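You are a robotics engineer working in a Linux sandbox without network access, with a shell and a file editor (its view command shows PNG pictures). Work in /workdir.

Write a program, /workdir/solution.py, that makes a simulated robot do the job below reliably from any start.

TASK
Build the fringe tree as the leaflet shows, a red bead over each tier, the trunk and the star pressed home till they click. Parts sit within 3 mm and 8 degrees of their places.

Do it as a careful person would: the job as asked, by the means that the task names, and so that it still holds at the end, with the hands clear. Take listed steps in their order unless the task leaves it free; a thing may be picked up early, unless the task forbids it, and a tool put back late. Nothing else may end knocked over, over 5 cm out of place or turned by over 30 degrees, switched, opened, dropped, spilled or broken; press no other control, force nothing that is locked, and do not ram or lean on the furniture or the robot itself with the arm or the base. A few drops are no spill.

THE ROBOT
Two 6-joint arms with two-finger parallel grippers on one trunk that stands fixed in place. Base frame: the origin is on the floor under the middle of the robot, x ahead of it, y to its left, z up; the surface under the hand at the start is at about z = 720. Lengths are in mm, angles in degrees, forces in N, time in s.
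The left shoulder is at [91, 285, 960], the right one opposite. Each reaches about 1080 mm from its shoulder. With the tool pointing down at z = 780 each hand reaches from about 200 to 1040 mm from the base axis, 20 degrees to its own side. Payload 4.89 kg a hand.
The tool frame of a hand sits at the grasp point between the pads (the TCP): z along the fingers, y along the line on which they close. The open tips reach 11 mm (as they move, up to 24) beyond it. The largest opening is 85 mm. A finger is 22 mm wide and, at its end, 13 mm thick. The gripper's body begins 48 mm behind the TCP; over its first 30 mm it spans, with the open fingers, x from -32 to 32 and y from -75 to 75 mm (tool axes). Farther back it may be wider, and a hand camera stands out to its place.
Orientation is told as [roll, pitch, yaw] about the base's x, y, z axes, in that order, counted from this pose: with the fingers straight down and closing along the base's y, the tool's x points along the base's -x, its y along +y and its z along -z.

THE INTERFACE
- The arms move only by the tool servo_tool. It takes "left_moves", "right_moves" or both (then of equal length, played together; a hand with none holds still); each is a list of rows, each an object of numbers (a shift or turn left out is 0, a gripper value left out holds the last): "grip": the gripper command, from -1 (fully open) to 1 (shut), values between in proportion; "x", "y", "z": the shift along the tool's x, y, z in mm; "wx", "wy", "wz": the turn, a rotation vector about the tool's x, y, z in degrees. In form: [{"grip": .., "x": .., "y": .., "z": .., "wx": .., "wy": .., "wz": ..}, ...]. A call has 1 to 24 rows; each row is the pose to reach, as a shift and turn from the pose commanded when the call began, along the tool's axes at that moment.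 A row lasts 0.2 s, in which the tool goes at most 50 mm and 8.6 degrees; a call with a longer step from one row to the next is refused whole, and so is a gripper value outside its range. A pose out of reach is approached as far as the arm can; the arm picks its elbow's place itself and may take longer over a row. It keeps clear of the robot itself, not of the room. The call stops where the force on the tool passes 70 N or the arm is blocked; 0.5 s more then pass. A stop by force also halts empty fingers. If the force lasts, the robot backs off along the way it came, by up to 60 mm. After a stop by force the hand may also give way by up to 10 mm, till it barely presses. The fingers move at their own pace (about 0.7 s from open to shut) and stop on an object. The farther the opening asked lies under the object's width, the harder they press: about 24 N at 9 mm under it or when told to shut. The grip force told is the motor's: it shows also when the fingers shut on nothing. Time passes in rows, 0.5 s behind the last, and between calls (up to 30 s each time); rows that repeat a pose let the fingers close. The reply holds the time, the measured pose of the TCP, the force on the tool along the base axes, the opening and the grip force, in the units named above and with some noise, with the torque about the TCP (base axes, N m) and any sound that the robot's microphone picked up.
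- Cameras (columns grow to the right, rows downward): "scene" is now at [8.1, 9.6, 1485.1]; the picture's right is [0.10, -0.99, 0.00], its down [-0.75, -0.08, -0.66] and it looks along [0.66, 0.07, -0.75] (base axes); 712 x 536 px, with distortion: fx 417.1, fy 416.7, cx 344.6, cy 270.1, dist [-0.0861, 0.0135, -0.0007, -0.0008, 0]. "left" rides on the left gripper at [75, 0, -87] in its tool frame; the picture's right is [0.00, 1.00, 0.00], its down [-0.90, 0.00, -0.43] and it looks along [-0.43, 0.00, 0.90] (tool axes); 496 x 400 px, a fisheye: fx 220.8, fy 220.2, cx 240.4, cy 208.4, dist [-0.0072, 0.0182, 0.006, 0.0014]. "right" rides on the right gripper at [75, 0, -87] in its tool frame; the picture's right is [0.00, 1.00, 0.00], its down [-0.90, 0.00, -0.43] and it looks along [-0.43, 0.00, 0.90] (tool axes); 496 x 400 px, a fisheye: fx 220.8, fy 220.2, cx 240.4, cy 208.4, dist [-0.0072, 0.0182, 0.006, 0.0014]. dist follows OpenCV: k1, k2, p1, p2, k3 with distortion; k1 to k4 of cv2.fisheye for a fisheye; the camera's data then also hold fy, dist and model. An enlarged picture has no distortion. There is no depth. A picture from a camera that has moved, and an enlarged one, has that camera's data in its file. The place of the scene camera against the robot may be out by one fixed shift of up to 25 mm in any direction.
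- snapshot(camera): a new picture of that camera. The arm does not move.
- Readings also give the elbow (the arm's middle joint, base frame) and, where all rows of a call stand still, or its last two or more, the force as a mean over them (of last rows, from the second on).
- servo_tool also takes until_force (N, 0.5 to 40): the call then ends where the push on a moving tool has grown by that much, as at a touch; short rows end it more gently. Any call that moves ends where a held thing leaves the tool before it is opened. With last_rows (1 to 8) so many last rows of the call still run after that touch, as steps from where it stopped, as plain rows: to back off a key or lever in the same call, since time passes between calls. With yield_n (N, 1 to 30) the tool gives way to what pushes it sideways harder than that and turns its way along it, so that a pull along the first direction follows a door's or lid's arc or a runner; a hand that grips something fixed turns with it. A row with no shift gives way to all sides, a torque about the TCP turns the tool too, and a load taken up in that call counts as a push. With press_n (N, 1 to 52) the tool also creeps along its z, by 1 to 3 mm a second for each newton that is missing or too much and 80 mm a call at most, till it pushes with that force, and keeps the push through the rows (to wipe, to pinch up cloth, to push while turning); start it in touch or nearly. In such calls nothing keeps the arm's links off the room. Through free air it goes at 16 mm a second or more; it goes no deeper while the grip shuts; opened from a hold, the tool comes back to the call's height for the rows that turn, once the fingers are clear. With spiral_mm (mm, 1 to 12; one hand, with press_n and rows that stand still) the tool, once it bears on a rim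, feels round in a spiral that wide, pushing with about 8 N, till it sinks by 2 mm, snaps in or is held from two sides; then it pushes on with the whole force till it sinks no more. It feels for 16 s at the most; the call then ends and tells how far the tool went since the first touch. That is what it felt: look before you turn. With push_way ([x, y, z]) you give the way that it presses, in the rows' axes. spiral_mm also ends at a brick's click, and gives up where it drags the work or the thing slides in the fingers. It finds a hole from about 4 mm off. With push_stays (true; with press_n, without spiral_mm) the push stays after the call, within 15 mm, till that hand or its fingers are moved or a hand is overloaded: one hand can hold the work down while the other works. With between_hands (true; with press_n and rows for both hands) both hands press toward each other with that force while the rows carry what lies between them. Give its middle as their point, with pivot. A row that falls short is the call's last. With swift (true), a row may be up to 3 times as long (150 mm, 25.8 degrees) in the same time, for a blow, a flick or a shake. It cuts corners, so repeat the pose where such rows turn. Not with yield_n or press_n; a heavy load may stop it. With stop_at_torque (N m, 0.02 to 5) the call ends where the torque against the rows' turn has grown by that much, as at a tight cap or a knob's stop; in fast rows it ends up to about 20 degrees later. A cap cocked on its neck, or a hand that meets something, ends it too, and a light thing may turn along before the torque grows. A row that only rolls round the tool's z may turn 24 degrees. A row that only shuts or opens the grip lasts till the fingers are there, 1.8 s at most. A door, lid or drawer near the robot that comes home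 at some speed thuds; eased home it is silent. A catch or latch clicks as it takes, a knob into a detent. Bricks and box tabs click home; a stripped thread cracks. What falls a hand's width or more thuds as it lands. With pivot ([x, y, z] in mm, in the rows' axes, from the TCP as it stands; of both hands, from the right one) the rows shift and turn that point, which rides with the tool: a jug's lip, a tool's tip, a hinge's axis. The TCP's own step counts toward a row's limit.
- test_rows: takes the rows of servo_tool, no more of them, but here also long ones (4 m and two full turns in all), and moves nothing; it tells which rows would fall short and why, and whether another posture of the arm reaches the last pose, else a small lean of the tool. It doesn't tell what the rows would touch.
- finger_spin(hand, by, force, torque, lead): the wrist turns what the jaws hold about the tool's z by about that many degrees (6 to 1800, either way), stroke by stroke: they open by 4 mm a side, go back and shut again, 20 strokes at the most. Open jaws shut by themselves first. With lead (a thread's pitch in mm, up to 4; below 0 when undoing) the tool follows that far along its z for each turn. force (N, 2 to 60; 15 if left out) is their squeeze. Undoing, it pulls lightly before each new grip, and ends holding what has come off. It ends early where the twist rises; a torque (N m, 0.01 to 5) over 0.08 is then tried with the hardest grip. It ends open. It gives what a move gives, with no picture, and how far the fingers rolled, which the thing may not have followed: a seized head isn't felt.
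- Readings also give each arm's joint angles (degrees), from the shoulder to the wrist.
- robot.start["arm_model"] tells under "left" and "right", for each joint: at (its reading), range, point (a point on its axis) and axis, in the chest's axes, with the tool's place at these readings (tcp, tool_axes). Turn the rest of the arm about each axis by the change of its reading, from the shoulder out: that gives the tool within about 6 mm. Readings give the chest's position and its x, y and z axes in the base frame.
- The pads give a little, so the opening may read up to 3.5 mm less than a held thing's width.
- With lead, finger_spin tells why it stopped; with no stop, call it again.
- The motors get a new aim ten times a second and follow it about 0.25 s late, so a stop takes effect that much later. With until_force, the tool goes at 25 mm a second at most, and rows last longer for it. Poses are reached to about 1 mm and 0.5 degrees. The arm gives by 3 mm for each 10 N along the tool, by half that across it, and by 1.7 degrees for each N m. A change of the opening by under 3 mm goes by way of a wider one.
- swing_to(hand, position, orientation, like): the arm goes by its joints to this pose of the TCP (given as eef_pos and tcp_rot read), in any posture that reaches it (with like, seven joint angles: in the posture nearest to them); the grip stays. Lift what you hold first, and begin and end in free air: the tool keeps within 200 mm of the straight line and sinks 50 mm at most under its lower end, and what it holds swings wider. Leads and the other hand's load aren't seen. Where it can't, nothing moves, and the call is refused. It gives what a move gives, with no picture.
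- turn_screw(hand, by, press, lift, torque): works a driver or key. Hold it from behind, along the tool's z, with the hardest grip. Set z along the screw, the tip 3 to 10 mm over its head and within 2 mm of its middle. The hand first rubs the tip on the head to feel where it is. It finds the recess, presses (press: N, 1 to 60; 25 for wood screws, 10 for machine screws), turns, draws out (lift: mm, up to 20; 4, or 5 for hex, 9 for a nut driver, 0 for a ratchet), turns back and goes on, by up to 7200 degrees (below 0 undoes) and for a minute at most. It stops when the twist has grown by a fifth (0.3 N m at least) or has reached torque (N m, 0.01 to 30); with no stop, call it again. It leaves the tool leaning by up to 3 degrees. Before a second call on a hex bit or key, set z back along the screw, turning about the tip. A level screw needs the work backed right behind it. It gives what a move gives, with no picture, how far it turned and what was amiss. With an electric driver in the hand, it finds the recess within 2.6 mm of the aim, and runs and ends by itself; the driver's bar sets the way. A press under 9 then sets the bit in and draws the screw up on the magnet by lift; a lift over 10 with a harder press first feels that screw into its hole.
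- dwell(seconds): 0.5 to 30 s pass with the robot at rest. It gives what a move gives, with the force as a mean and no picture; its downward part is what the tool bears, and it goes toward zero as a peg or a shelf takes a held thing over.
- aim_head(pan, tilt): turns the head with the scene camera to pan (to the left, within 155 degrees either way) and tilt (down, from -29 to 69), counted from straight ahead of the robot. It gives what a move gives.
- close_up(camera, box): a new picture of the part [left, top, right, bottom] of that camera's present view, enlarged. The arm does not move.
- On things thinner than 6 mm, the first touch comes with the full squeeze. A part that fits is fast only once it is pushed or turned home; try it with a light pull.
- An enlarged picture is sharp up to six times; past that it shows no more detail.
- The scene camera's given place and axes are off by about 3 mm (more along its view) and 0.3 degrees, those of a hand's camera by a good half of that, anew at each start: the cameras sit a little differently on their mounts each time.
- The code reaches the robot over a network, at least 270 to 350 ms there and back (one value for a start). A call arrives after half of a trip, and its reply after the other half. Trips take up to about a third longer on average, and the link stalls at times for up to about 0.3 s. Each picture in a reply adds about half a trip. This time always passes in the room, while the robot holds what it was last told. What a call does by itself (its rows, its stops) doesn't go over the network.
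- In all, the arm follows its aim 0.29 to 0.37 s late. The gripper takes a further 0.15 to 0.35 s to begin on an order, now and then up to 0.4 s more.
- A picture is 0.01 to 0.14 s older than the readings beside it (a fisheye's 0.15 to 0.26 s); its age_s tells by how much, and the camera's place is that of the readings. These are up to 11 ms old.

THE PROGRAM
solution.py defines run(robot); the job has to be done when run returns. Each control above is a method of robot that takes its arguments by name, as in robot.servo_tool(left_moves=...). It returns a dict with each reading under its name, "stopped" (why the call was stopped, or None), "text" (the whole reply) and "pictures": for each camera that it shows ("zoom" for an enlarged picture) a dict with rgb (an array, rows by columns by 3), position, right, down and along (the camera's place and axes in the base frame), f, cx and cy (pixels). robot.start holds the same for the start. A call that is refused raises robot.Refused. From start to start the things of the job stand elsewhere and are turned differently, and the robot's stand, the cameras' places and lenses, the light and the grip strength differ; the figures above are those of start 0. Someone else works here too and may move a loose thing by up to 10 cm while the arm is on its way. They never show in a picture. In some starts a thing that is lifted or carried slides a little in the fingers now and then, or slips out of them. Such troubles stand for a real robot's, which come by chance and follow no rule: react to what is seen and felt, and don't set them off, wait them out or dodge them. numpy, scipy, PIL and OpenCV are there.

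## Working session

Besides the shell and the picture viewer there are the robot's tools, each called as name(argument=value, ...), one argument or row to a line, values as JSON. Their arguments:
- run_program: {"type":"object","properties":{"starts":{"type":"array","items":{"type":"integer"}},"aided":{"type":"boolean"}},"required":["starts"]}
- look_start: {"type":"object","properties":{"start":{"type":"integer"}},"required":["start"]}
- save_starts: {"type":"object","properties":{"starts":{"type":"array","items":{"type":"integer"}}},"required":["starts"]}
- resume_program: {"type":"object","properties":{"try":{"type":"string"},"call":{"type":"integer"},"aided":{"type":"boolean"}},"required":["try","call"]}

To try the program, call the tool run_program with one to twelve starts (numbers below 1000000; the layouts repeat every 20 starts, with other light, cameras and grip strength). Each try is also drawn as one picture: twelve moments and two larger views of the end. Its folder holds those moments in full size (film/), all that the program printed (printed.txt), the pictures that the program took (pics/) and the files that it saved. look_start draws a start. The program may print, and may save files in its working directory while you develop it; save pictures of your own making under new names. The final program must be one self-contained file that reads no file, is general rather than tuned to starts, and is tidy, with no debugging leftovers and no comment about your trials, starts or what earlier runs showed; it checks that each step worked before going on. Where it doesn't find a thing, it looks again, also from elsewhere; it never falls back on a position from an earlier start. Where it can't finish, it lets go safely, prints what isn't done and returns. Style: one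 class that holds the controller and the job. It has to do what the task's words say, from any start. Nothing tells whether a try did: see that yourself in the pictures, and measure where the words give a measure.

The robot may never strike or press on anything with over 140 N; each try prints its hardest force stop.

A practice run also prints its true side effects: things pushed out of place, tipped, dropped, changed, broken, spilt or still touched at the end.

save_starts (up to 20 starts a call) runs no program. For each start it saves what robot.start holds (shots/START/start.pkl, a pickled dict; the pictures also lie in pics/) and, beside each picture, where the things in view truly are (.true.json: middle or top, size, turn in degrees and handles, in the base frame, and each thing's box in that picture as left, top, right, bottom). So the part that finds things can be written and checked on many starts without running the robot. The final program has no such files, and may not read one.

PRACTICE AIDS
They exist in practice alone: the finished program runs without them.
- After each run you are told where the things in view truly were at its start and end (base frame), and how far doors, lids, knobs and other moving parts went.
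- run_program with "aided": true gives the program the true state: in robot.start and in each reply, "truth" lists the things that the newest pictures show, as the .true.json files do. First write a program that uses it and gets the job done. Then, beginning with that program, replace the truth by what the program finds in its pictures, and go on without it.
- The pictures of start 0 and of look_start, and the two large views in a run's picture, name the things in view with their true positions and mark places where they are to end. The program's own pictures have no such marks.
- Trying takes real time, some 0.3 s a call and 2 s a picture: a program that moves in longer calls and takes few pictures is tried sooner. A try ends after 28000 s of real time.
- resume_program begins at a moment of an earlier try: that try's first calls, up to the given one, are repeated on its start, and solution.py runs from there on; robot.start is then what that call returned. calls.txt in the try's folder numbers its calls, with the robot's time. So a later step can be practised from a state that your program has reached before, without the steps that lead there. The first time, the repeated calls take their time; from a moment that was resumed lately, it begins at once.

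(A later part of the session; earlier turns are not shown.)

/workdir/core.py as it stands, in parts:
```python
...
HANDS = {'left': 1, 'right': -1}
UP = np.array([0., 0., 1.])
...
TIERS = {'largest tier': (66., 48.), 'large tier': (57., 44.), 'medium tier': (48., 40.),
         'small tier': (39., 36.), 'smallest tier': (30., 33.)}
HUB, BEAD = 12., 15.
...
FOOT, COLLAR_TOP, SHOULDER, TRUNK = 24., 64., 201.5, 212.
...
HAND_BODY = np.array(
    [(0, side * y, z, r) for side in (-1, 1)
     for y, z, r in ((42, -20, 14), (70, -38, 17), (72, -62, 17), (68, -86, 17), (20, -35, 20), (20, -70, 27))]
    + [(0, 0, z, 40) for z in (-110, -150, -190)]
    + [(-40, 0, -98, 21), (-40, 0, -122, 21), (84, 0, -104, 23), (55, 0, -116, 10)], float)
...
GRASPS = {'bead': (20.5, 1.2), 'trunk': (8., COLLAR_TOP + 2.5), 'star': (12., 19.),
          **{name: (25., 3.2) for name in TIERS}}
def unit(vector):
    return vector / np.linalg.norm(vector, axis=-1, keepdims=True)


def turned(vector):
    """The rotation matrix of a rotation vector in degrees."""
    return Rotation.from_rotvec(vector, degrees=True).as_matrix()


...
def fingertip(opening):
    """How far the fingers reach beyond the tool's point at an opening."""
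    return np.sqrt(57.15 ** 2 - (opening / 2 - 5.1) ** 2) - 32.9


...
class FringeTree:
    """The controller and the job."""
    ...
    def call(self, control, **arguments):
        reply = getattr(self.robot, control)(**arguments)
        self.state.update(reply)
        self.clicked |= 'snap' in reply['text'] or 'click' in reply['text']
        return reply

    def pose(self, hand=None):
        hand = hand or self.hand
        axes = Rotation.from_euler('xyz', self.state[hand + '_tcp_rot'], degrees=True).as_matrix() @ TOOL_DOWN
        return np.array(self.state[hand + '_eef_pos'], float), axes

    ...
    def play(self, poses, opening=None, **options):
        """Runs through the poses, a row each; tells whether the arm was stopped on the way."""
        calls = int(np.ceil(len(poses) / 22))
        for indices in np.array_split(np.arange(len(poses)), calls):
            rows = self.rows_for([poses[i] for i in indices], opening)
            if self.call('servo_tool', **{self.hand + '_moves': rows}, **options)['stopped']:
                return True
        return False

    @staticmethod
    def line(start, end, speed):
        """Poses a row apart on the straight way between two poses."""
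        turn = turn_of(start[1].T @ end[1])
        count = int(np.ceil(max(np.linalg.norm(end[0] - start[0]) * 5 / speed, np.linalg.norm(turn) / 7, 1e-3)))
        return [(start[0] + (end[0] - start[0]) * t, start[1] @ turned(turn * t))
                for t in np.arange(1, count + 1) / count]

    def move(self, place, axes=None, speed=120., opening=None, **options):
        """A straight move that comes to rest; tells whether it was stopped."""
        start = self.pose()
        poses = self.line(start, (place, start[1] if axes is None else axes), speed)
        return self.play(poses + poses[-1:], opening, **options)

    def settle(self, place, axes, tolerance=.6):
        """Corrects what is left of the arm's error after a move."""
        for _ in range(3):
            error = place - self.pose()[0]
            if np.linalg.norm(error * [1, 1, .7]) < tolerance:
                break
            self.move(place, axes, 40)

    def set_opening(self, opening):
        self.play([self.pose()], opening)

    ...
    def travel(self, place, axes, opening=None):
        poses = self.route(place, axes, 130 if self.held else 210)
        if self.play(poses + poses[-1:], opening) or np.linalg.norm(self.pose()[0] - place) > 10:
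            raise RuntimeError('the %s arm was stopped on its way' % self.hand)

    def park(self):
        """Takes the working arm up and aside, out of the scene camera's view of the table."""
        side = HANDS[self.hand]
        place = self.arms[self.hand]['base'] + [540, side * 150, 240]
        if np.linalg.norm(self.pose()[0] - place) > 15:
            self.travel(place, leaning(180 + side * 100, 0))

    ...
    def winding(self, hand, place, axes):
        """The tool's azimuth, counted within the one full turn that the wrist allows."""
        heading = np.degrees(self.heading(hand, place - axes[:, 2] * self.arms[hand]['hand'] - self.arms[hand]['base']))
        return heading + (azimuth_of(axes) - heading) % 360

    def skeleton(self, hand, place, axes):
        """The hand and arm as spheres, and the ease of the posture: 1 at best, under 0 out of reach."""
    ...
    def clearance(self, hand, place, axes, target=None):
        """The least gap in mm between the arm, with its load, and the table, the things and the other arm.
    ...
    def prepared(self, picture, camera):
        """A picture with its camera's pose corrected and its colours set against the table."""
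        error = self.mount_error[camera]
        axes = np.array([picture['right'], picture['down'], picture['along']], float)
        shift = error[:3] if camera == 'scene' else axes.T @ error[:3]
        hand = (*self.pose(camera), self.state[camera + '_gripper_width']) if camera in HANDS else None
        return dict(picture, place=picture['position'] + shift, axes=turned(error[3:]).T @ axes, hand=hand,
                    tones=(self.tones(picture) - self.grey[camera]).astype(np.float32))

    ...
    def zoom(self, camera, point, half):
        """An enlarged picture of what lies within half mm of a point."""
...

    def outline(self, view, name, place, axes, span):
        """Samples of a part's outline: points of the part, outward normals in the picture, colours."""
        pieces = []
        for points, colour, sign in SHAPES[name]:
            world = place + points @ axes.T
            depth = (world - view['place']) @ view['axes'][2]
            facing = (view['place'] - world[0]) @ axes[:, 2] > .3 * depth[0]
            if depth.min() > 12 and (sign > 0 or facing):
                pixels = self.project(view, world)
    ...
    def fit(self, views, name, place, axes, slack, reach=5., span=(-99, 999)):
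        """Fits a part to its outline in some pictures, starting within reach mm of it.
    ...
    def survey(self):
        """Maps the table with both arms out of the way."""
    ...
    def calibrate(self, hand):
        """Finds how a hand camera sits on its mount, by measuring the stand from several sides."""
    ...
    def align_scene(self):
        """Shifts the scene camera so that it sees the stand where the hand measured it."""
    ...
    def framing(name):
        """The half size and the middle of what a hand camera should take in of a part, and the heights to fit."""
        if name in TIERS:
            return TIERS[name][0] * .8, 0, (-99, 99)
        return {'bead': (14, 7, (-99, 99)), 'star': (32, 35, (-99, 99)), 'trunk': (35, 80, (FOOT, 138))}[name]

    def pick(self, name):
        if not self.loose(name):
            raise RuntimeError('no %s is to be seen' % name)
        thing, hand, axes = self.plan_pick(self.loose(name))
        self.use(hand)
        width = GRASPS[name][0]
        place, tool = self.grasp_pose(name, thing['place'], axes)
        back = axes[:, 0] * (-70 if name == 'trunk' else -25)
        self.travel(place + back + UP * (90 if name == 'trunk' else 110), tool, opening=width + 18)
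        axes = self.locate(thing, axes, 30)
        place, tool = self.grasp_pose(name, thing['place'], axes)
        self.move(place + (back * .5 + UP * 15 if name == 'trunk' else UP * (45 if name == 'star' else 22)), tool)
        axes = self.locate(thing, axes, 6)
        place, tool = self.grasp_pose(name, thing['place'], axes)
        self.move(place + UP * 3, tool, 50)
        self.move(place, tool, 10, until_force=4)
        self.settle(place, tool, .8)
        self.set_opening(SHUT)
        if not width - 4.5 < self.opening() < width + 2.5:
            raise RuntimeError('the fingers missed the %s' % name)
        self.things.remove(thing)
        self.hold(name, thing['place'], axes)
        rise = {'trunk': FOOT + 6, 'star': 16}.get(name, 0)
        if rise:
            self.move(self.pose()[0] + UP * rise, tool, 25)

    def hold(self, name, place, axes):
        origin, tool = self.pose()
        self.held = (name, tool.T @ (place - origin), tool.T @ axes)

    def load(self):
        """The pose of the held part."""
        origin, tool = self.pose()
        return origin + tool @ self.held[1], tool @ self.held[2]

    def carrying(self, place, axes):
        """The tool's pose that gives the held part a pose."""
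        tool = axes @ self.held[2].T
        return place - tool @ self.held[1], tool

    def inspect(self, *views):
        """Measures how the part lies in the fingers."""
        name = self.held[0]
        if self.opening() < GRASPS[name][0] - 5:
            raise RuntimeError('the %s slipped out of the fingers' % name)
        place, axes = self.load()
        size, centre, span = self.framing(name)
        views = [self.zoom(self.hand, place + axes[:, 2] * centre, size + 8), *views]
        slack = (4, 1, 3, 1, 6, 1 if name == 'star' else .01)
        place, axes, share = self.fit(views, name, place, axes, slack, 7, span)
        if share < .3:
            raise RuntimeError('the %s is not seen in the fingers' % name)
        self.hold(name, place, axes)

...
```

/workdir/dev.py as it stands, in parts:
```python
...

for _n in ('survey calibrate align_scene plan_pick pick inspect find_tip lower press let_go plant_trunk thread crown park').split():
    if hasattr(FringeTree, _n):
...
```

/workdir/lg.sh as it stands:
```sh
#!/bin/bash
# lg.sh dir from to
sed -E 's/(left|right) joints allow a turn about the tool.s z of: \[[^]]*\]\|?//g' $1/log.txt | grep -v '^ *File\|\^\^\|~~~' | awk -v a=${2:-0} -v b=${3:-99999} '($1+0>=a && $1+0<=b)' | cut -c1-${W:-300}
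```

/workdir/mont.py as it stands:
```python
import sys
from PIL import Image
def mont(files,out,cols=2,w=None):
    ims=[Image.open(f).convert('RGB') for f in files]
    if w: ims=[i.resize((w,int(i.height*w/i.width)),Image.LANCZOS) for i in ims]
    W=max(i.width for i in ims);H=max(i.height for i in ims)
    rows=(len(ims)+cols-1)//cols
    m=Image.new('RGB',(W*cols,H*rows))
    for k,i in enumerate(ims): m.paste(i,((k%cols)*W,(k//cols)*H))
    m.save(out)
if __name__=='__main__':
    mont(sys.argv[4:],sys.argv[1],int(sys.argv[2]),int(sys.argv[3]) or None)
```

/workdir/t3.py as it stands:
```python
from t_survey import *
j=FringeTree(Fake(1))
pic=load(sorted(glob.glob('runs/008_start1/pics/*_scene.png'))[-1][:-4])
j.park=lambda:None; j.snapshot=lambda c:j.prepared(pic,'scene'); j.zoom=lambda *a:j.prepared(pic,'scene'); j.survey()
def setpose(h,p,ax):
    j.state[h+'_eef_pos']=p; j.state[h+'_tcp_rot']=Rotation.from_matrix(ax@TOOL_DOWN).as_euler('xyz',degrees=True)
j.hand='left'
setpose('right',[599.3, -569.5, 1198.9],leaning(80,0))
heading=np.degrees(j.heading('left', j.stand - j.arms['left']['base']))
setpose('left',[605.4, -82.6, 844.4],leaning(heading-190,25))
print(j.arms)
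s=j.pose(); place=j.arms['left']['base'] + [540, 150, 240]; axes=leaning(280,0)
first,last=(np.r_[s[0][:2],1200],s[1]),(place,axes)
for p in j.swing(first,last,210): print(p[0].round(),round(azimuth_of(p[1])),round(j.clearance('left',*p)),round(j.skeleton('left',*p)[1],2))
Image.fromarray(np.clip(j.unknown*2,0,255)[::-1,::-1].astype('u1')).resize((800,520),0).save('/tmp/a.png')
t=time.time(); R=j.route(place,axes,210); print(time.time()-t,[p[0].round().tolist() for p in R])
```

```bash
cd /workdir && ./lg.sh runs/010_start2 28; ./lg.sh runs/010_start1 36;  ./lg.sh runs/010_start0 38 41; ./lg.sh runs/010_start0 68 | grep FIT
```

```text
  28   62.2   FIT 12 trunk [667.4, -334.7, 727.1] moved [-3.8, -0.2, 0.0] turn [0.0, 0.0, 0.0] tilt 0.0 share 0.96 ERR [1.4, -4.7, 1.1] ttilt 0
  28   62.2  things [('smallest tier', [426.0, -248.0, 742.0]), ('medium tier', [616.0, -145.0, 749.0]), ('small tier', [672.0, 303.0, 745.0]), ('large tier', [725.0, 143.0, 753.0]), ('largest tier', [792.0, -121.0, 757.0]), ('bead', [471.0, 225.0, 721.0]), ('bead', [554.0, 375.0, 721.0]), ('bead', 
  28   62.2  plant_trunk
  28   62.2   pick trunk
  28   62.2    plan_pick
  28   62.2    -> trunk [667.4, -334.7, 727.1] left az 110
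  28   62.2    park
  29   69.6      servo l 12  [709.1, 124.2, 1039.6] F [-0.4, -0.5, 0.4] w 26.6 0.0 
  30   73.2      servo l 12  [639.8, -256.9, 908.4] F [-0.2, 0.2, 1.1] w 26.6 0.0 
  31   73.2    FIT 13 trunk [666.1, -330.2, 727.0] moved [-1.3, 4.5, -0.1] turn [-0.1, 0.1, 0.0] tilt 0.1 share 0.90 ERR [0.1, -0.2, 1.0] ttilt 0
  32   75.8      servo l 5  [651.6, -287.8, 832.9] F [-0.5, -0.4, -0.1] w 26.6 0.0 
  33   75.8    FIT 14 trunk [666.5, -330.0, 726.8] moved [0.4, 0.2, -0.2] turn [0.0, 0.2, -0.0] tilt 0.3 share 0.88 ERR [0.5, -0.0, 0.8] ttilt 0
  34   78.6      servo l 5  [662.7, -319.0, 818.8] F [-0.6, -0.2, 0.5] w 26.6 0.0 
  35   80.0      servo l 2 {'until_force': 4} [662.7, -320.0, 818.0] F [-0.9, -0.3, 0.0] w 26.6 0.1 
  36   81.8      servo l 1  [662.7, -320.0, 817.9] F [0.1, 0.4, -0.7] w 7.5 44.2 
  37   84.3      servo l 7  [662.5, -320.1, 848.0] F [-0.1, 0.6, 0.1] w 7.5 44.1 
  37   84.3   held [-62.4, -0.4, 67.2] tilt 0.3
  38   88.5     servo l 14  [623.5, -39.1, 916.0] F [0.5, 0.3, -0.5] w 7.5 44.0 
  39   92.3     servo l 14  [505.3, 148.2, 892.7] F [-0.3, -0.1, -0.4] w 7.5 44.1 
  39   92.3   inspect
  40   92.3    FIT 15 trunk [514.8, 132.8, 802.9] moved [3.4, -6.2, 1.3] turn [-0.2, -2.9, 0.0] tilt 2.9 share 0.89 ERR [3.8, -6.2, 1.9] ttilt 0
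  40   92.3   held [-56.9, -0.2, 71.8] tilt 2.9
  41   92.3   FIT 16 stand [533.0, 101.3, 767.0] moved [-1.7, -0.6, -0.1] turn [-0.0, -0.0, 0.0] tilt 0.0 share 0.75 ERR [-0.0, 0.3, 1.0] ttilt 0
  42   95.8     servo l 6  [525.8, 112.6, 861.4] F [-0.2, 0.8, -1.1] w 7.5 43.5 
  42   95.8   lower 8 6
  43   98.1      servo l 8 {'until_force': 6} [525.8, 113.4, 858.3] F [0.1, -1.1, 1.1] w 7.5 44.3 stopped in row 7 (left hand): the force on the tool changed by as much as was asked; the commanded pose now lies on the row's line, as far along as the tool got
  43   98.1   -> 6.74 load [533.0, 101.9, 767.7]
  43   98.1   lower 12 8
  44   99.7      servo l 12 {'until_force': 8} [525.8, 113.1, 858.3] F [0.5, -0.6, 0.3] w 7.5 44.0 stopped in row 3 (left hand): the force on the tool changed by as much as was asked; the commanded pose now lies on the row's line, as far along as the tool got
  44   99.7   -> 24.72 load [532.9, 101.7, 767.7]
  44   99.7   press 12
  45  102.7      servo l 10 {'press_n': 12} [525.8, 113.1, 858.1] F [-1.2, -1.3, 10.9] w 7.5 43.4 
  45  102.7   -> False load [533.2, 101.3, 767.6]
  45  102.7   press 25
  46  105.7      servo l 10 {'press_n': 25} [525.6, 113.5, 857.9] F [-0.8, -0.1, 25.1] w 7.5 44.4 
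  46  105.7   -> False load [533.6, 101.2, 767.5]
  46  105.7   press 35
  47  108.8      servo l 10 {'press_n': 35} [525.9, 113.3, 857.7] F [-1.0, -0.4, 34.2] w 7.5 43.9 
  47  108.8   -> False load [534.5, 100.4, 767.4]
  47  108.8   let_go
  48  111.2      servo l 1  [525.7, 113.4, 857.9] F [-0.6, -0.1, 0.4] w 24.4 0.0 
  49  113.2      servo l 5  [501.3, 157.2, 891.8] F [0.0, -0.6, 0.3] w 24.4 0.1 
  49  113.2  thread largest tier
  49  113.2   pick largest tier
  49  113.2    plan_pick
  49  113.2    -> largest tier [792.4, -121.0, 757.1] left az 110
  50  118.1      servo l 17  [779.9, -87.5, 894.5] F [0.5, 0.4, 0.6] w 43.5 0.0 
  51  118.1    FIT 17 largest tier [787.5, -119.8, 756.9] moved [-5.0, 1.2, -0.1] turn [-0.0, 0.2, -0.0] tilt 0.2 share 1.00 ERR [0.5, 0.2, 0.9] ttilt 0
  52  120.8      servo l 5  [782.6, -109.7, 805.3] F [-1.4, -0.2, -0.3] w 43.5 0.1 
  53  120.8    FIT 18 largest tier [787.6, -119.8, 756.9] moved [0.2, 0.1, -0.0] turn [-0.0, 0.2, 0.0] tilt 0.4 share 0.94 ERR [0.6, 0.2, 0.9] ttilt 0
  54  123.1      servo l 3  [784.2, -109.0, 787.0] F [0.0, -0.4, -0.1] w 43.5 0.1 
  55  124.7      servo l 3 {'until_force': 4} [784.1, -109.9, 783.2] F [1.1, 0.6, -0.1] w 43.5 0.1 
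  56  126.5      servo l 1  [784.0, -109.9, 783.3] F [0.6, -0.6, -0.8] w 24.5 44.0 
  56  126.5   held [-13.2, -0.1, 25.2] tilt 0.4
  57  130.9     servo l 14  [710.2, 40.7, 1009.7] F [0.7, -0.3, -0.3] w 24.5 43.7 
  58  134.8     servo l 14  [531.8, 222.1, 1034.8] F [-0.3, 0.1, -0.7] w 24.5 43.5 
  58  134.8   inspect
  59  134.8    FIT 19 largest tier [532.3, 211.0, 1008.3] moved [0.5, -0.4, -0.2] turn [-0.4, 2.6, 0.0] tilt 2.8 share 0.74 ERR [0.3, 0.0, 0.3] ttilt 0
  59  134.8   held [-13.1, -0.5, 25.6] tilt 2.8
  59  134.8   find_tip 10
  60  134.8    FIT 20 trunk [530.9, 102.0, 743.0] moved [-2.1, 0.8, 0.0] turn [-0.0, 0.0, 0.0] tilt 0.0 share 0.07 ERR [-57.1, 91.0, 31.0] ttilt 110
  60  134.8    !! find_tip RuntimeError('the top of the trunk is not where it was')
  60  134.8   !! thread RuntimeError('the top of the trunk is not where it was')
  60  134.8  Traceback (most recent call last):
  60  134.8  END 10.970067104
  36   81.2      servo r 1  [664.2, -315.8, 816.4] F [-0.2, 0.2, -0.6] w 8.2 39.9 
  37   83.6      servo r 7  [664.1, -316.6, 847.0] F [0.8, 0.0, -0.5] w 8.2 39.1 
  37   83.6   held [-61.3, -0.5, 66.6] tilt 0.3
  38   87.8     servo r 14  [632.7, -92.8, 893.4] F [-0.2, -0.1, -0.8] w 8.2 40.0 
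  38   87.8   inspect
  39   87.8    FIT 14 trunk [622.6, -87.7, 803.6] moved [0.1, -0.2, -0.0] turn [-0.2, -0.9, -0.0] tilt 0.8 share 0.03 ERR [-0.4, -0.7, 0.6] ttilt 0
  39   87.8    !! inspect RuntimeError('the trunk is not seen in the fingers')
  39   87.8   !! plant_trunk RuntimeError('the trunk is not seen in the fingers')
  39   87.8  Traceback (most recent call last):
  39   87.8  END 9.893984031
  38   81.6      servo r 7  [817.5, -190.7, 847.2] F [-0.3, -0.2, 0.4] w 8.0 23.8 
  38   81.6   held [-61.3, -0.4, 67.1] tilt 0.2
  39   85.3     servo r 12  [669.2, 1.0, 913.5] F [0.4, 0.3, -0.2] w 8.0 23.6 
  40   88.5     servo r 11  [517.0, 103.0, 891.6] F [1.4, -0.2, 0.1] w 8.0 23.9 
  40   88.5   inspect
  41   88.5    FIT 16 trunk [522.6, 112.0, 801.4] moved [0.0, -0.9, -0.0] turn [0.5, 0.2, -0.0] tilt 0.3 share 0.92 ERR [0.6, -0.0, 0.4] ttilt 0
  41   88.5   held [-61.9, 0.1, 66.5] tilt 0.3
  73  160.2    FIT 22 bead [523.0, 406.6, 720.6] moved [-1.1, -3.6, -0.0] turn [0.0, -0.1, -0.0] tilt 0.1 share 0.89 ERR [-1.0, 0.6, 0.6] ttilt 0
  75  162.8    FIT 23 bead [523.0, 406.6, 720.7] moved [-0.0, -0.0, 0.1] turn [0.0, -0.1, 0.0] tilt 0.2 share 0.89 ERR [-1.0, 0.6, 0.7] ttilt 0
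```

```bash
cd /workdir && python mont.py /tmp/a.png 4 400 runs/010_start2/fit015.jpg runs/010_start1/fit014.jpg runs/010_start2/fit019.jpg runs/010_start2/fit018.jpg; ls runs/010_start2/film
```

```text
00_0s.png
01_11s.png
02_26s.png
03_37s.png
04_55s.png
05_64s.png
06_70s.png
07_82s.png
08_96s.png
09_109s.png
10_125s.png
11_136s.png
```

View /tmp/a.png

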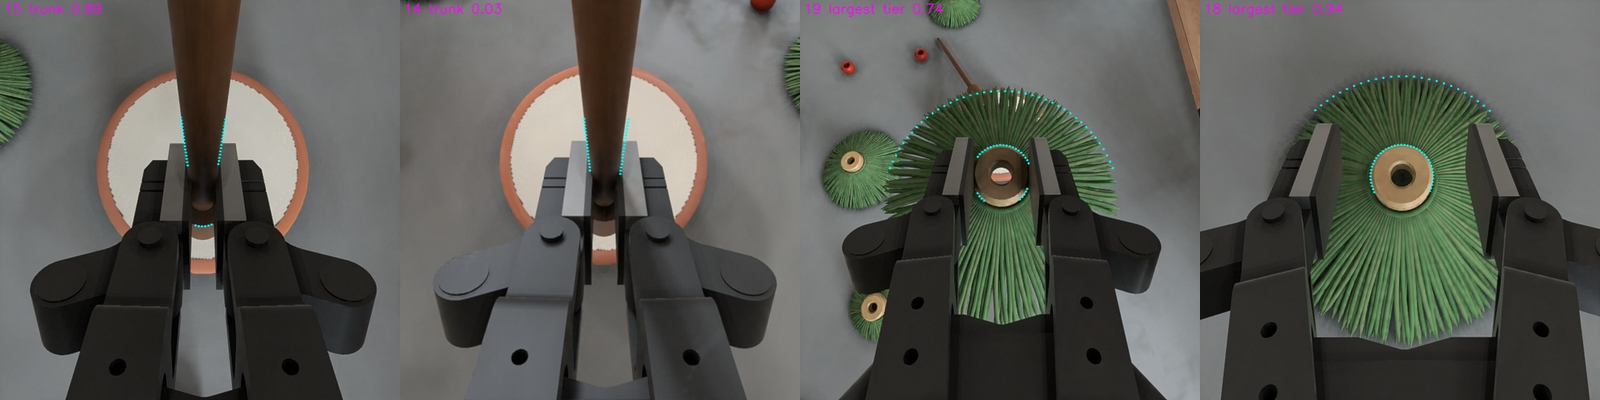

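View /workdir/runs/010_start2/film.png

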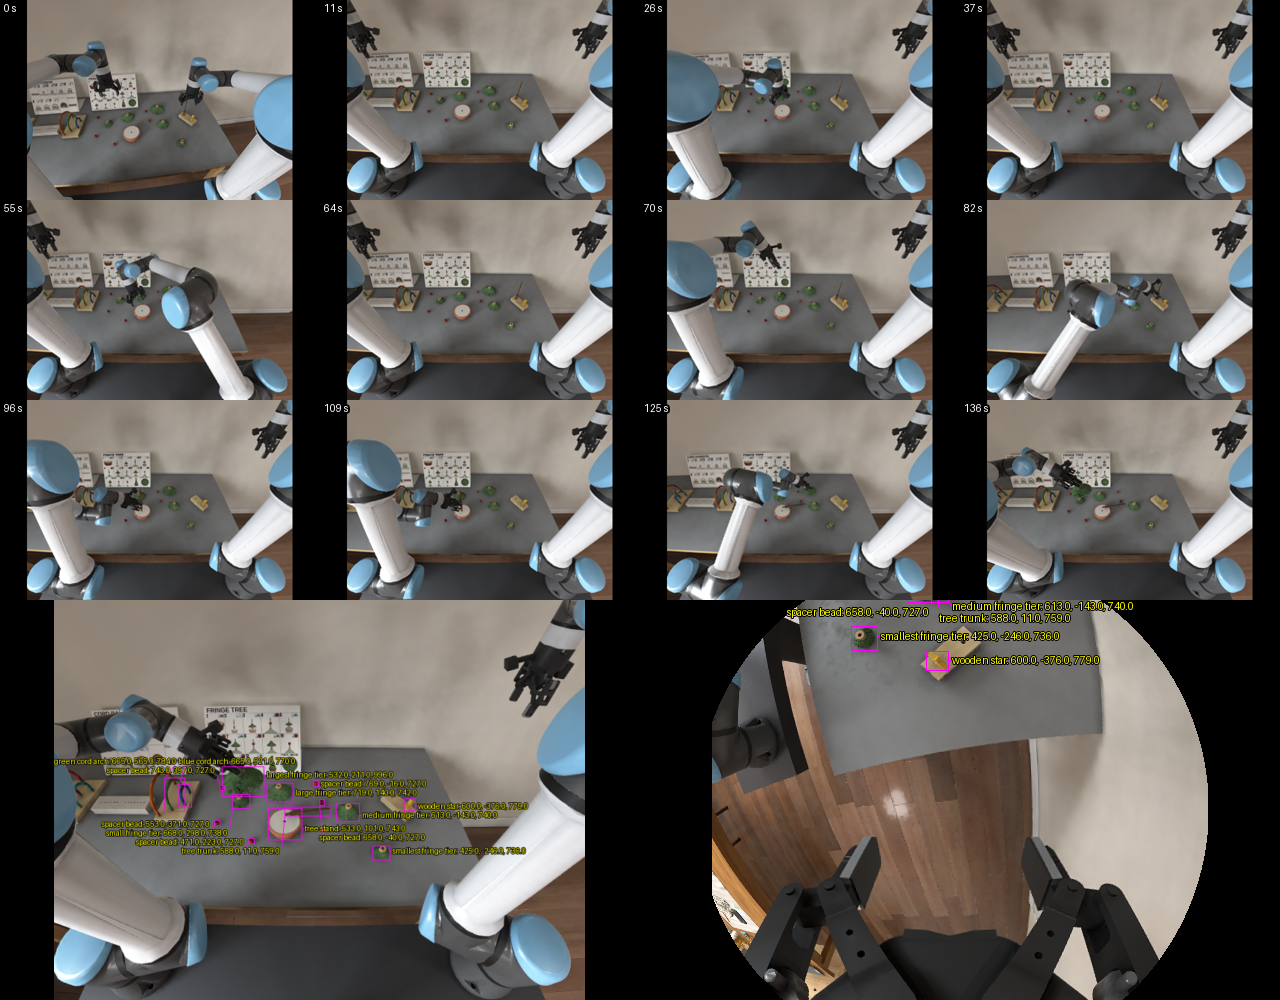

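```bash
cd /workdir && python - <<'EOF'
s=open('core.py').read()
# occlusion by the working hand in any view
s=s.replace('''        hand = (*self.pose(camera), self.state[camera + '_gripper_width']) if camera in HANDS else None
''','''        hand = (*self.pose(), self.opening())
''')
a=s.index("    @staticmethod\n    def in_sight"); b=s.index("    def outline(self")
s=s[:a]+'''    @staticmethod
    def in_sight(view, points):
        """Which points a camera sees past the working hand."""
        place, axes, opening = view['hand']
        eye, rays = (view['place'] - place) @ axes, (points - view['place']) @ axes + 1e-9
        tip, half = fingertip(opening), opening / 2
        boxes = np.array([[(-12, half - 1, tip - 39), (12, half + 16, tip + 1)],
                          [(-21, half + 1, -90), (21, 82, tip - 38)], [(-40, -1, -150), (40, 45, -47)]])
        depths = (np.vstack([boxes, boxes * [1, -1, 1]])[:, :, None] - eye) / rays
        return (depths.min(axis=1).max(axis=2) > depths.max(axis=1).min(axis=2).clip(max=1)).all(axis=0)

'''+s[b:]
a=s.index("    def settle(self"); b=s.index("    def set_opening")
s=s[:a]+'''    def settle(self, place, axes, tolerance=.7):
        """Corrects what is left of the arm's error after a move."""
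        for _ in range(3):
            now = self.pose()[0]
            if np.linalg.norm((place - now) * [1, 1, .5]) < tolerance:
                break
            self.move(now + (place - now) * .6, axes, 40)

'''+s[b:]
s=s.replace('''            if self.call('servo_tool', **{self.hand + '_moves': rows}, **options)['stopped']:
                return True
''','''            stopped = self.call('servo_tool', **{self.hand + '_moves': rows}, **options)['stopped']
            if self.held and self.opening() < GRASPS[self.held[0]][0] - 5:
                name, self.held = self.held[0], None
                raise RuntimeError('the %s slipped out of the fingers' % name)
            if stopped:
                return True
''')
s=s.replace('''        self.move(place + UP * 3, tool, 50)
        self.move(place, tool, 10, until_force=4)
''','''        if self.move(place, tool, 20, until_force=5) and np.linalg.norm(self.pose()[0] - place) > 3:
            raise RuntimeError('the fingers met something on their way to the %s' % name)
''')
s=s.replace("self.settle(place, tool, .8)","self.settle(place, tool, 1)")
s=s.replace("self.things.remove(thing)","self.things = [other for other in self.things if other is not thing]")
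a=s.index("    def inspect(self"); 
s=s[:a]+'''    def inspect(self, view):
        """Measures how the part lies in the fingers."""
        name = self.held[0]
        slack = (4, .5, 3, .5, 6, .5 if name == 'star' else .01)
        span = (-99, 999) if name != 'trunk' else (0, SHOULDER)
        place, axes, share = self.fit([view], name, *self.load(), slack, 7, span)
        if share < .35:
            raise RuntimeError('the %s is not seen in the fingers' % name)
        self.hold(name, place, axes)

    # ------------------------------------------------------------------ building

    def plan_approach(self, top, seat, back):
        """The level axes in which the held part comes to the tree: at ease, clear and with little turning.

        The trunk and the star come from the side, where the scene camera sees how they are held.
        """
        hand, options = self.hand, []
        eye = self.lenses['scene']['position']
        for azimuth in range(0, 360, 10):
            axes = turned(UP * azimuth)
            poses = [self.carrying(place, axes) for place in (top - axes[:, 0] * back, top, seat)]
            ease = min(self.skeleton(hand, *pose)[1] for pose in poses)
            if ease > 0:
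                gap = min(self.clearance(hand, *poses[0]), self.clearance(hand, *poses[2], target=True) + 12)
                score = min(gap, 20) + 20 * ease
                score -= .02 * abs(self.winding(hand, *poses[0]) - self.winding(hand, *self.pose()))
                if self.held[0] in ('trunk', 'star'):
                    arm, sight = self.skeleton(hand, *poses[1])[0][len(HAND_BODY):], unit(top - eye)
                    hidden = np.linalg.norm(np.cross(arm[:, :3] - eye, sight), axis=1).min() < 95
                    score -= 40 * abs(axes[:2, 0] @ unit(sight[:2])) + 40 * hidden
                options.append((score, azimuth))
        if not options:
            raise RuntimeError('the %s arm cannot reach the tree' % hand)
        return turned(UP * max(options)[1])

    def on_trunk(self, height):
        return self.trunk[0] + self.trunk[1][:, 2] * height

    def bare_shaft(self):
        return max(COLLAR_TOP + self.stack + 1, TRUNK - 75), TRUNK

    def find_tip(self, reach):
        """Measures the top of the trunk with the hand camera."""
        view = self.zoom(self.hand, self.on_trunk(TRUNK - 15), 30 + reach)
        place, axes, share = self.fit([view], 'trunk', *self.trunk, (30, 30, .4, .3, .3, .01), reach, self.bare_shaft())
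        if share < .45:
            raise RuntimeError('the top of the trunk is not where it was')
        self.trunk = (place, axes)
        self.stand = np.r_[place[:2], self.stand[2]]

    def side_view(self, point, half, name, place, axes, span=(-99, 999)):
        """An enlarged scene picture, shifted so that it shows a known thing where that was measured."""
        view = self.zoom('scene', point, half)
        found, _, share = self.fit([view], name, place, axes, (20, 20, .1, .01, .01, .01), 6, span)
        if share < .3:
            raise RuntimeError('the scene camera does not see the %s' % name)
        return dict(view, place=view['place'] + place - found)

    def lower(self, place, axes, speed, force):
        """Lowers the held part till it meets a force; returns how far short of the place it is."""
        self.move(*self.carrying(place, axes), speed, until_force=force)
        return self.load()[0][2] - place[2]

    def press(self, force, **options):
        """Presses the held part straight down."""
        way = self.pose()[1].T @ -UP
        self.play([self.pose()] * 8, press_n=force, push_way=[float(value) for value in way], **options)

    def let_go(self):
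        name = self.held[0]
        self.held = None
        self.set_opening(GRASPS[name][0] + 16)
        place, tool = self.pose()
        self.move(place - tool[:, 2] * 70, speed=100)

    def push_home(self, mouth, depth, axes):
        """Leads the held part into or onto its mate and presses it till it clicks."""
        name = self.held[0]
        self.move(*self.carrying(mouth + UP * 3, axes), 30)
        self.settle(*self.carrying(mouth + UP * 3, axes))
        self.clicked = False
        if self.lower(mouth - UP * 6, axes, 8, 5) > 3:
            self.press(8, spiral_mm=4)
        if not self.clicked and self.load()[0][2] < mouth[2] - 3:
            self.lower(mouth - UP * (depth + 2), axes, 10, 7)
            for force in (12, 20, 30):
                if not self.clicked:
                    self.press(force)
        if not self.clicked:
            self.move(*self.carrying(mouth + UP * 20, axes), 25)
            raise RuntimeError('the %s did not click home' % name)
        self.press(10)

    def plant_trunk(self):
        axes = self.plan_approach(self.stand + UP * 25, self.stand - UP * FOOT, 0)
        self.travel(*self.carrying(self.stand + UP * 25, axes))
        view = self.zoom(self.hand, self.stand, 85)
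        stand, _, share = self.fit([view], 'stand', self.stand, np.eye(3), (40, 40, .2, .01, .01, .01), 25)
        if share < .4:
            raise RuntimeError('the stand is not where it was')
        self.stand = stand
        self.inspect(self.side_view(stand + UP * 85, 125, 'stand', stand, np.eye(3)))
        self.push_home(stand, FOOT, axes)
        self.trunk = (stand - UP * FOOT, np.eye(3))
        self.let_go()

    def thread(self):
        """Leads a tier or a bead down the trunk to the top of the stack."""
        name = self.held[0]
        radius, skirt = (TIERS[name][0], TIERS[name][1] - HUB) if name in TIERS else (20, 0)
        seat = COLLAR_TOP + self.stack
        over, back = TRUNK + skirt + 18, 60 + radius * .75
        axes = self.plan_approach(self.on_trunk(over), self.on_trunk(seat), back)
        self.travel(*self.carrying(self.on_trunk(over) - axes[:, 0] * back, axes))
        size, centre, _ = self.framing(name)
        self.inspect(self.zoom(self.hand, self.load()[0] + UP * centre, size + 8))
        self.find_tip(10)
        way = [self.pose()] + [self.carrying(self.on_trunk(height), axes) for height in (over, TRUNK + 4)]
        self.play(self.line(*way[:2], 100) + self.line(*way[1:], 60) + way[-1:])
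        self.settle(*way[-1])
        self.lower(self.on_trunk(SHOULDER + 3), axes, 12, 4)
        self.lower(self.on_trunk(SHOULDER - 6), axes, 8, 6)
        self.lower(self.on_trunk(seat + 4), axes, 25, 8)
        short = self.lower(self.on_trunk(seat - 3), axes, 6, 4) - 3
        if abs(short) > 3:
            raise RuntimeError('the %s did not reach its seat' % name)
        self.stack += HUB if name in TIERS else BEAD
        self.let_go()

    def crown(self):
        axes = self.plan_approach(self.on_trunk(TRUNK + 18), self.on_trunk(SHOULDER), 85)
        self.travel(*self.carrying(self.on_trunk(TRUNK + 18) - axes[:, 0] * 85, axes))
        self.find_tip(10)
        self.move(*self.carrying(self.on_trunk(TRUNK + 18), axes), 80)
        self.inspect(self.side_view(self.on_trunk(TRUNK + 25), 60, 'trunk', *self.trunk, self.bare_shaft()))
        self.push_home(self.on_trunk(TRUNK), TRUNK - SHOULDER, axes)
        self.let_go()

    def mount(self, name):
        if not self.held:
            self.pick(name)
        {'trunk': self.plant_trunk, 'star': self.crown}.get(name, self.thread)()

    def prepare(self):
        for hand in HANDS:
            self.hand = hand
            self.park()
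        self.call('aim_head', pan=0, tilt=49)
        self.survey()
        for hand in HANDS:
            self.calibrate(hand)
        self.align_scene()
        self.survey()

    def build(self):
        self.prepare()
        for name in ('trunk', *itertools.chain(*((tier, 'bead') for tier in TIERS)), 'star'):
            for attempt in range(3):
                try:
                    self.mount(name)
                    break
                except RuntimeError as trouble:
                    print(trouble)
                    if attempt == 2:
                        raise
                    self.survey()
        self.park()


def run(robot):
    FringeTree(robot).build()
'''
open('core.py','w').write(s)
d=open('dev.py').read()
d=d.replace("lower press let_go","lower press push_home let_go")
open('dev.py','w').write(d)
EOF
cat core.py dev.py > solution.py; python t3.py | tail -1 | cut -c1-100
```

```text
0.499891996383667 [[619.0, -54.0, 862.0], [632.0, -25.0, 880.0], [644.0, 4.0, 898.0], [655.0, 35.0, 
```

run_program(
  starts=[0,1,2,3],
  aided=true,
)

```text
start 0: the program ran to its end; ended at 208 s after 86 calls; force stops 0; side effects: tree bead is still touched; picture: runs/011_start0/film.png
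truly, at the start (base frame, mm): tree stand middle [543.0, 151.0, 743.0], turned 165.0 degrees; largest fringe tier middle [713.0, 34.0, 744.0], turned 86.0 degrees; spacer bead middle [562.0, 281.0, 727.0], turned -162.0 degrees; large fringe tier middle [723.0, 221.0, 742.0], turned 47.0 degrees; spacer bead middle [437.0, 297.0, 727.0], turned 3.0 degrees; medium fringe tier middle [453.0, -21.0, 740.0], turned -76.0 degrees; spacer bead middle [753.0, 436.0, 727.0], turned -37.0 degrees; small fringe tier middle [635.0, 418.0, 738.0], turned 132.0 degrees; spacer bead middle [524.0, 406.0, 727.0], turned 92.0 degrees; smallest fringe tier middle [401.0, -136.0, 736.0], turned -179.0 degrees; spacer bead middle [513.0, 351.0, 727.0], turned 69.0 degrees; tree trunk middle [826.0, -186.0, 832.0], turned -64.0 degrees; wooden star middle [754.0, -221.0, 779.0], turned -64.0 degrees; blue cord arch middle [665.0, 621.0, 770.0], turned 0.0 degrees; green cord arch middle [665.0, 665.0, 784.0], turned 0.0 degrees; orange cord arch middle [665.0, 709.0, 798.0], turned 0.0 degrees
truly, at the end (base frame, mm): tree stand middle [543.0, 151.0, 743.0], turned 165.0 degrees; largest fringe tier middle [543.0, 151.0, 794.0], turned 85.0 degrees; spacer bead middle [562.0, 281.0, 727.0], turned -162.0 degrees; large fringe tier middle [723.0, 221.0, 742.0], turned 47.0 degrees; spacer bead middle [437.0, 297.0, 727.0], turned 3.0 degrees; medium fringe tier middle [453.0, -21.0, 740.0], turned -76.0 degrees; spacer bead middle [753.0, 436.0, 727.0], turned -37.0 degrees; small fringe tier middle [635.0, 418.0, 738.0], turned 132.0 degrees; spacer bead middle [530.0, 226.0, 980.0], turned 91.0 degrees; smallest fringe tier middle [401.0, -136.0, 736.0], turned -179.0 degrees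; spacer bead middle [513.0, 351.0, 727.0], turned 69.0 degrees; tree trunk middle [543.0, 151.0, 848.0], turned 16.0 degrees; wooden star middle [754.0, -221.0, 779.0], turned -63.0 degrees
the bead is not seen in the fingers
the bead is not seen in the fingers
the bead is not seen in the fingers
~~~^^^^^^^^^^^^^^^^^^^^^^^^^^^^^^^^^^^^^^^^^^^^^^^^^^^^^^^^^^^^^^
  File "solution.py", line 1084, in method
    out = inner(self, *a, **k)
  File "solution.py", line 840, in inspect
    raise RuntimeError('the %s is not seen in the fingers' % name)
RuntimeError: the bead is not seen in the fingers

start 1: the program ran to its end; ended at 299 s after 122 calls; force stops 0; side effects: tree bead is still touched; picture: runs/011_start1/film.png
truly, at the start (base frame, mm): tree stand middle [582.0, -63.0, 743.0], turned -172.0 degrees; largest fringe tier middle [865.0, -71.0, 744.0], turned 62.0 degrees; spacer bead middle [522.0, 124.0, 727.0], turned -34.0 degrees; large fringe tier middle [618.0, 139.0, 742.0], turned -172.0 degrees; spacer bead middle [465.0, 69.0, 727.0], turned -37.0 degrees; medium fringe tier middle [336.0, -102.0, 740.0], turned -14.0 degrees; spacer bead middle [500.0, 301.0, 727.0], turned -133.0 degrees; small fringe tier middle [682.0, 301.0, 738.0], turned -172.0 degrees; spacer bead middle [483.0, 200.0, 727.0], turned -14.0 degrees; smallest fringe tier middle [473.0, -219.0, 736.0], turned 21.0 degrees; spacer bead middle [462.0, 135.0, 727.0], turned 65.0 degrees; tree trunk middle [656.0, -308.0, 832.0], turned -97.0 degrees; wooden star middle [576.0, -298.0, 779.0], turned -97.0 degrees; trunk holder middle [616.0, -303.0, 740.0], turned -97.0 degrees; tree leaflet middle [879.0, 260.0, 853.0], turned -90.0 degrees; blue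 cord arch middle [615.0, 521.0, 770.0], turned 0.0 degrees
truly, at the end (base frame, mm): tree stand middle [580.0, -68.0, 743.0], turned -171.0 degrees; largest fringe tier middle [581.0, -68.0, 794.0], turned 62.0 degrees; spacer bead middle [522.0, 124.0, 727.0], turned -34.0 degrees; large fringe tier middle [618.0, 139.0, 742.0], turned -172.0 degrees; spacer bead middle [465.0, 69.0, 727.0], turned -37.0 degrees; medium fringe tier middle [336.0, -102.0, 740.0], turned -14.0 degrees; spacer bead middle [500.0, 301.0, 727.0], turned -133.0 degrees; small fringe tier middle [682.0, 301.0, 738.0], turned -172.0 degrees; spacer bead middle [581.0, -69.0, 950.0], turned -12.0 degrees; smallest fringe tier middle [473.0, -219.0, 736.0], turned 21.0 degrees; spacer bead middle [462.0, 135.0, 727.0], turned 65.0 degrees; tree trunk middle [581.0, -68.0, 848.0], turned -157.0 degrees; wooden star middle [576.0, -298.0, 779.0], turned -97.0 degrees; trunk holder middle [616.0, -303.0, 740.0], turned -97.0 degrees
the stand is not where it was
the bead did not reach its seat
the bead did not reach its seat
the bead did not reach its seat
  ~~~~~~~~~~~~~~~~~~~~~~~~~~~~~~~~~~~~~~~~~~~~~~~~~~~~~~~~~~~~~~~~~~~~~~^^
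  File "solution.py", line 1084, in method
    out = inner(self, *a, **k)
  File "solution.py", line 959, in thread
    raise RuntimeError('the %s did not reach its seat' % name)
RuntimeError: the bead did not reach its seat

start 2: the program ran to its end; ended at 208 s after 82 calls; force stops 0; side effects: tree bead is still touched; picture: runs/011_start2/film.png
truly, at the start (base frame, mm): tree stand middle [533.0, 101.0, 743.0], turned 72.0 degrees; largest fringe tier middle [787.0, -120.0, 744.0], turned -97.0 degrees; spacer bead middle [769.0, -16.0, 727.0], turned -29.0 degrees; large fringe tier middle [719.0, 140.0, 742.0], turned 41.0 degrees; spacer bead middle [743.0, 397.0, 727.0], turned 159.0 degrees; medium fringe tier middle [613.0, -143.0, 740.0], turned 132.0 degrees; spacer bead middle [658.0, -40.0, 727.0], turned -145.0 degrees; small fringe tier middle [668.0, 298.0, 738.0], turned -174.0 degrees; spacer bead middle [471.0, 223.0, 727.0], turned 26.0 degrees; smallest fringe tier middle [425.0, -246.0, 736.0], turned -98.0 degrees; spacer bead middle [553.0, 371.0, 727.0], turned 46.0 degrees; tree trunk middle [666.0, -330.0, 832.0], turned -56.0 degrees; wooden star middle [600.0, -376.0, 779.0], turned -56.0 degrees; trunk holder middle [633.0, -353.0, 740.0], turned -56.0 degrees; tree leaflet middle [929.0, 260.0, 853.0], turned -90.0 degrees; blue cord arch middle [665.0, 521.0, 770.0], turned 0.0 degrees
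truly, at the end (base frame, mm): tree stand middle [533.0, 101.0, 743.0], turned 72.0 degrees; largest fringe tier middle [532.0, 100.0, 794.0], turned -98.0 degrees; spacer bead middle [769.0, -16.0, 727.0], turned -29.0 degrees; large fringe tier middle [719.0, 140.0, 742.0], turned 41.0 degrees; spacer bead middle [743.0, 397.0, 727.0], turned 159.0 degrees; medium fringe tier middle [613.0, -143.0, 740.0], turned 132.0 degrees; spacer bead middle [658.0, -40.0, 727.0], turned -145.0 degrees; small fringe tier middle [668.0, 298.0, 738.0], turned -174.0 degrees; spacer bead middle [518.0, 176.0, 982.0], turned 31.0 degrees; smallest fringe tier middle [425.0, -246.0, 736.0], turned -98.0 degrees; spacer bead middle [553.0, 371.0, 727.0], turned 46.0 degrees; tree trunk middle [533.0, 101.0, 848.0], turned -65.0 degrees; wooden star middle [600.0, -376.0, 779.0], turned -56.0 degrees; blue cord arch middle [665.0, 521.0, 770.0], turned 0.0 degrees
the bead is not seen in the fingers
the bead is not seen in the fingers
the bead is not seen in the fingers
~~~^^^^^^^^^^^^^^^^^^^^^^^^^^^^^^^^^^^^^^^^^^^^^^^^^^^^^^^^^^^^^^
  File "solution.py", line 1084, in method
    out = inner(self, *a, **k)
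  File "solution.py", line 840, in inspect
    raise RuntimeError('the %s is not seen in the fingers' % name)
RuntimeError: the bead is not seen in the fingers

start 3: the program ran to its end; ended at 384 s after 158 calls; force stops 0; side effects: tree bead is still touched; picture: runs/011_start3/film.png
truly, at the start (base frame, mm): tree stand middle [666.0, -56.0, 743.0], turned -85.0 degrees; largest fringe tier middle [710.0, -232.0, 744.0], turned -92.0 degrees; spacer bead middle [534.0, 291.0, 727.0], turned -116.0 degrees; large fringe tier middle [763.0, 179.0, 742.0], turned 67.0 degrees; spacer bead middle [588.0, 225.0, 727.0], turned 60.0 degrees; medium fringe tier middle [497.0, -151.0, 740.0], turned -164.0 degrees; spacer bead middle [625.0, 371.0, 727.0], turned 70.0 degrees; small fringe tier middle [829.0, -88.0, 738.0], turned 143.0 degrees; spacer bead middle [757.0, 67.0, 727.0], turned 80.0 degrees; smallest fringe tier middle [482.0, -382.0, 736.0], turned 106.0 degrees; spacer bead middle [450.0, -53.0, 727.0], turned 125.0 degrees; tree trunk middle [791.0, -383.0, 832.0], turned -104.0 degrees; wooden star middle [714.0, -364.0, 779.0], turned -104.0 degrees; trunk holder middle [752.0, -373.0, 740.0], turned -104.0 degrees; blue cord arch middle [715.0, 471.0, 770.0], turned 0.0 degrees; tree leaflet middle [979.0, 210.0, 853.0], turned -90.0 degrees
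truly, at the end (base frame, mm): tree stand middle [666.0, -57.0, 743.0], turned -85.0 degrees; largest fringe tier middle [666.0, -58.0, 794.0], turned -92.0 degrees; spacer bead middle [534.0, 291.0, 727.0], turned -116.0 degrees; large fringe tier middle [666.0, -58.0, 823.0], turned 47.0 degrees; spacer bead middle [667.0, -58.0, 826.0], turned 57.0 degrees; medium fringe tier middle [497.0, -151.0, 740.0], turned -164.0 degrees; spacer bead middle [625.0, 371.0, 727.0], turned 70.0 degrees; small fringe tier middle [829.0, -88.0, 738.0], turned 143.0 degrees; spacer bead middle [666.0, -58.0, 853.0], turned 31.0 degrees; smallest fringe tier middle [482.0, -382.0, 736.0], turned 106.0 degrees; spacer bead middle [450.0, -53.0, 727.0], turned 125.0 degrees; tree trunk middle [666.0, -57.0, 848.0], turned -34.0 degrees; wooden star middle [713.0, -364.0, 779.0], turned -104.0 degrees; trunk holder middle [752.0, -373.0, 740.0], turned -104.0 degrees; tree leaflet middle [979.0, 210.0, 853.0], turned -90.0 degrees
the bead did not reach its seat
the bead is not seen in the fingers
the bead did not reach its seat
the bead did not reach its seat
  ~~~~~~~~~~~~~~~~~~~~~~~~~~~~~~~~~~~~~~~~~~~~~~~~~~~~~~~~~~~~~~~~~~~~~~^^
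  File "solution.py", line 1084, in method
    out = inner(self, *a, **k)
  File "solution.py", line 959, in thread
    raise RuntimeError('the %s did not reach its seat' % name)
RuntimeError: the bead did not reach its seat
```

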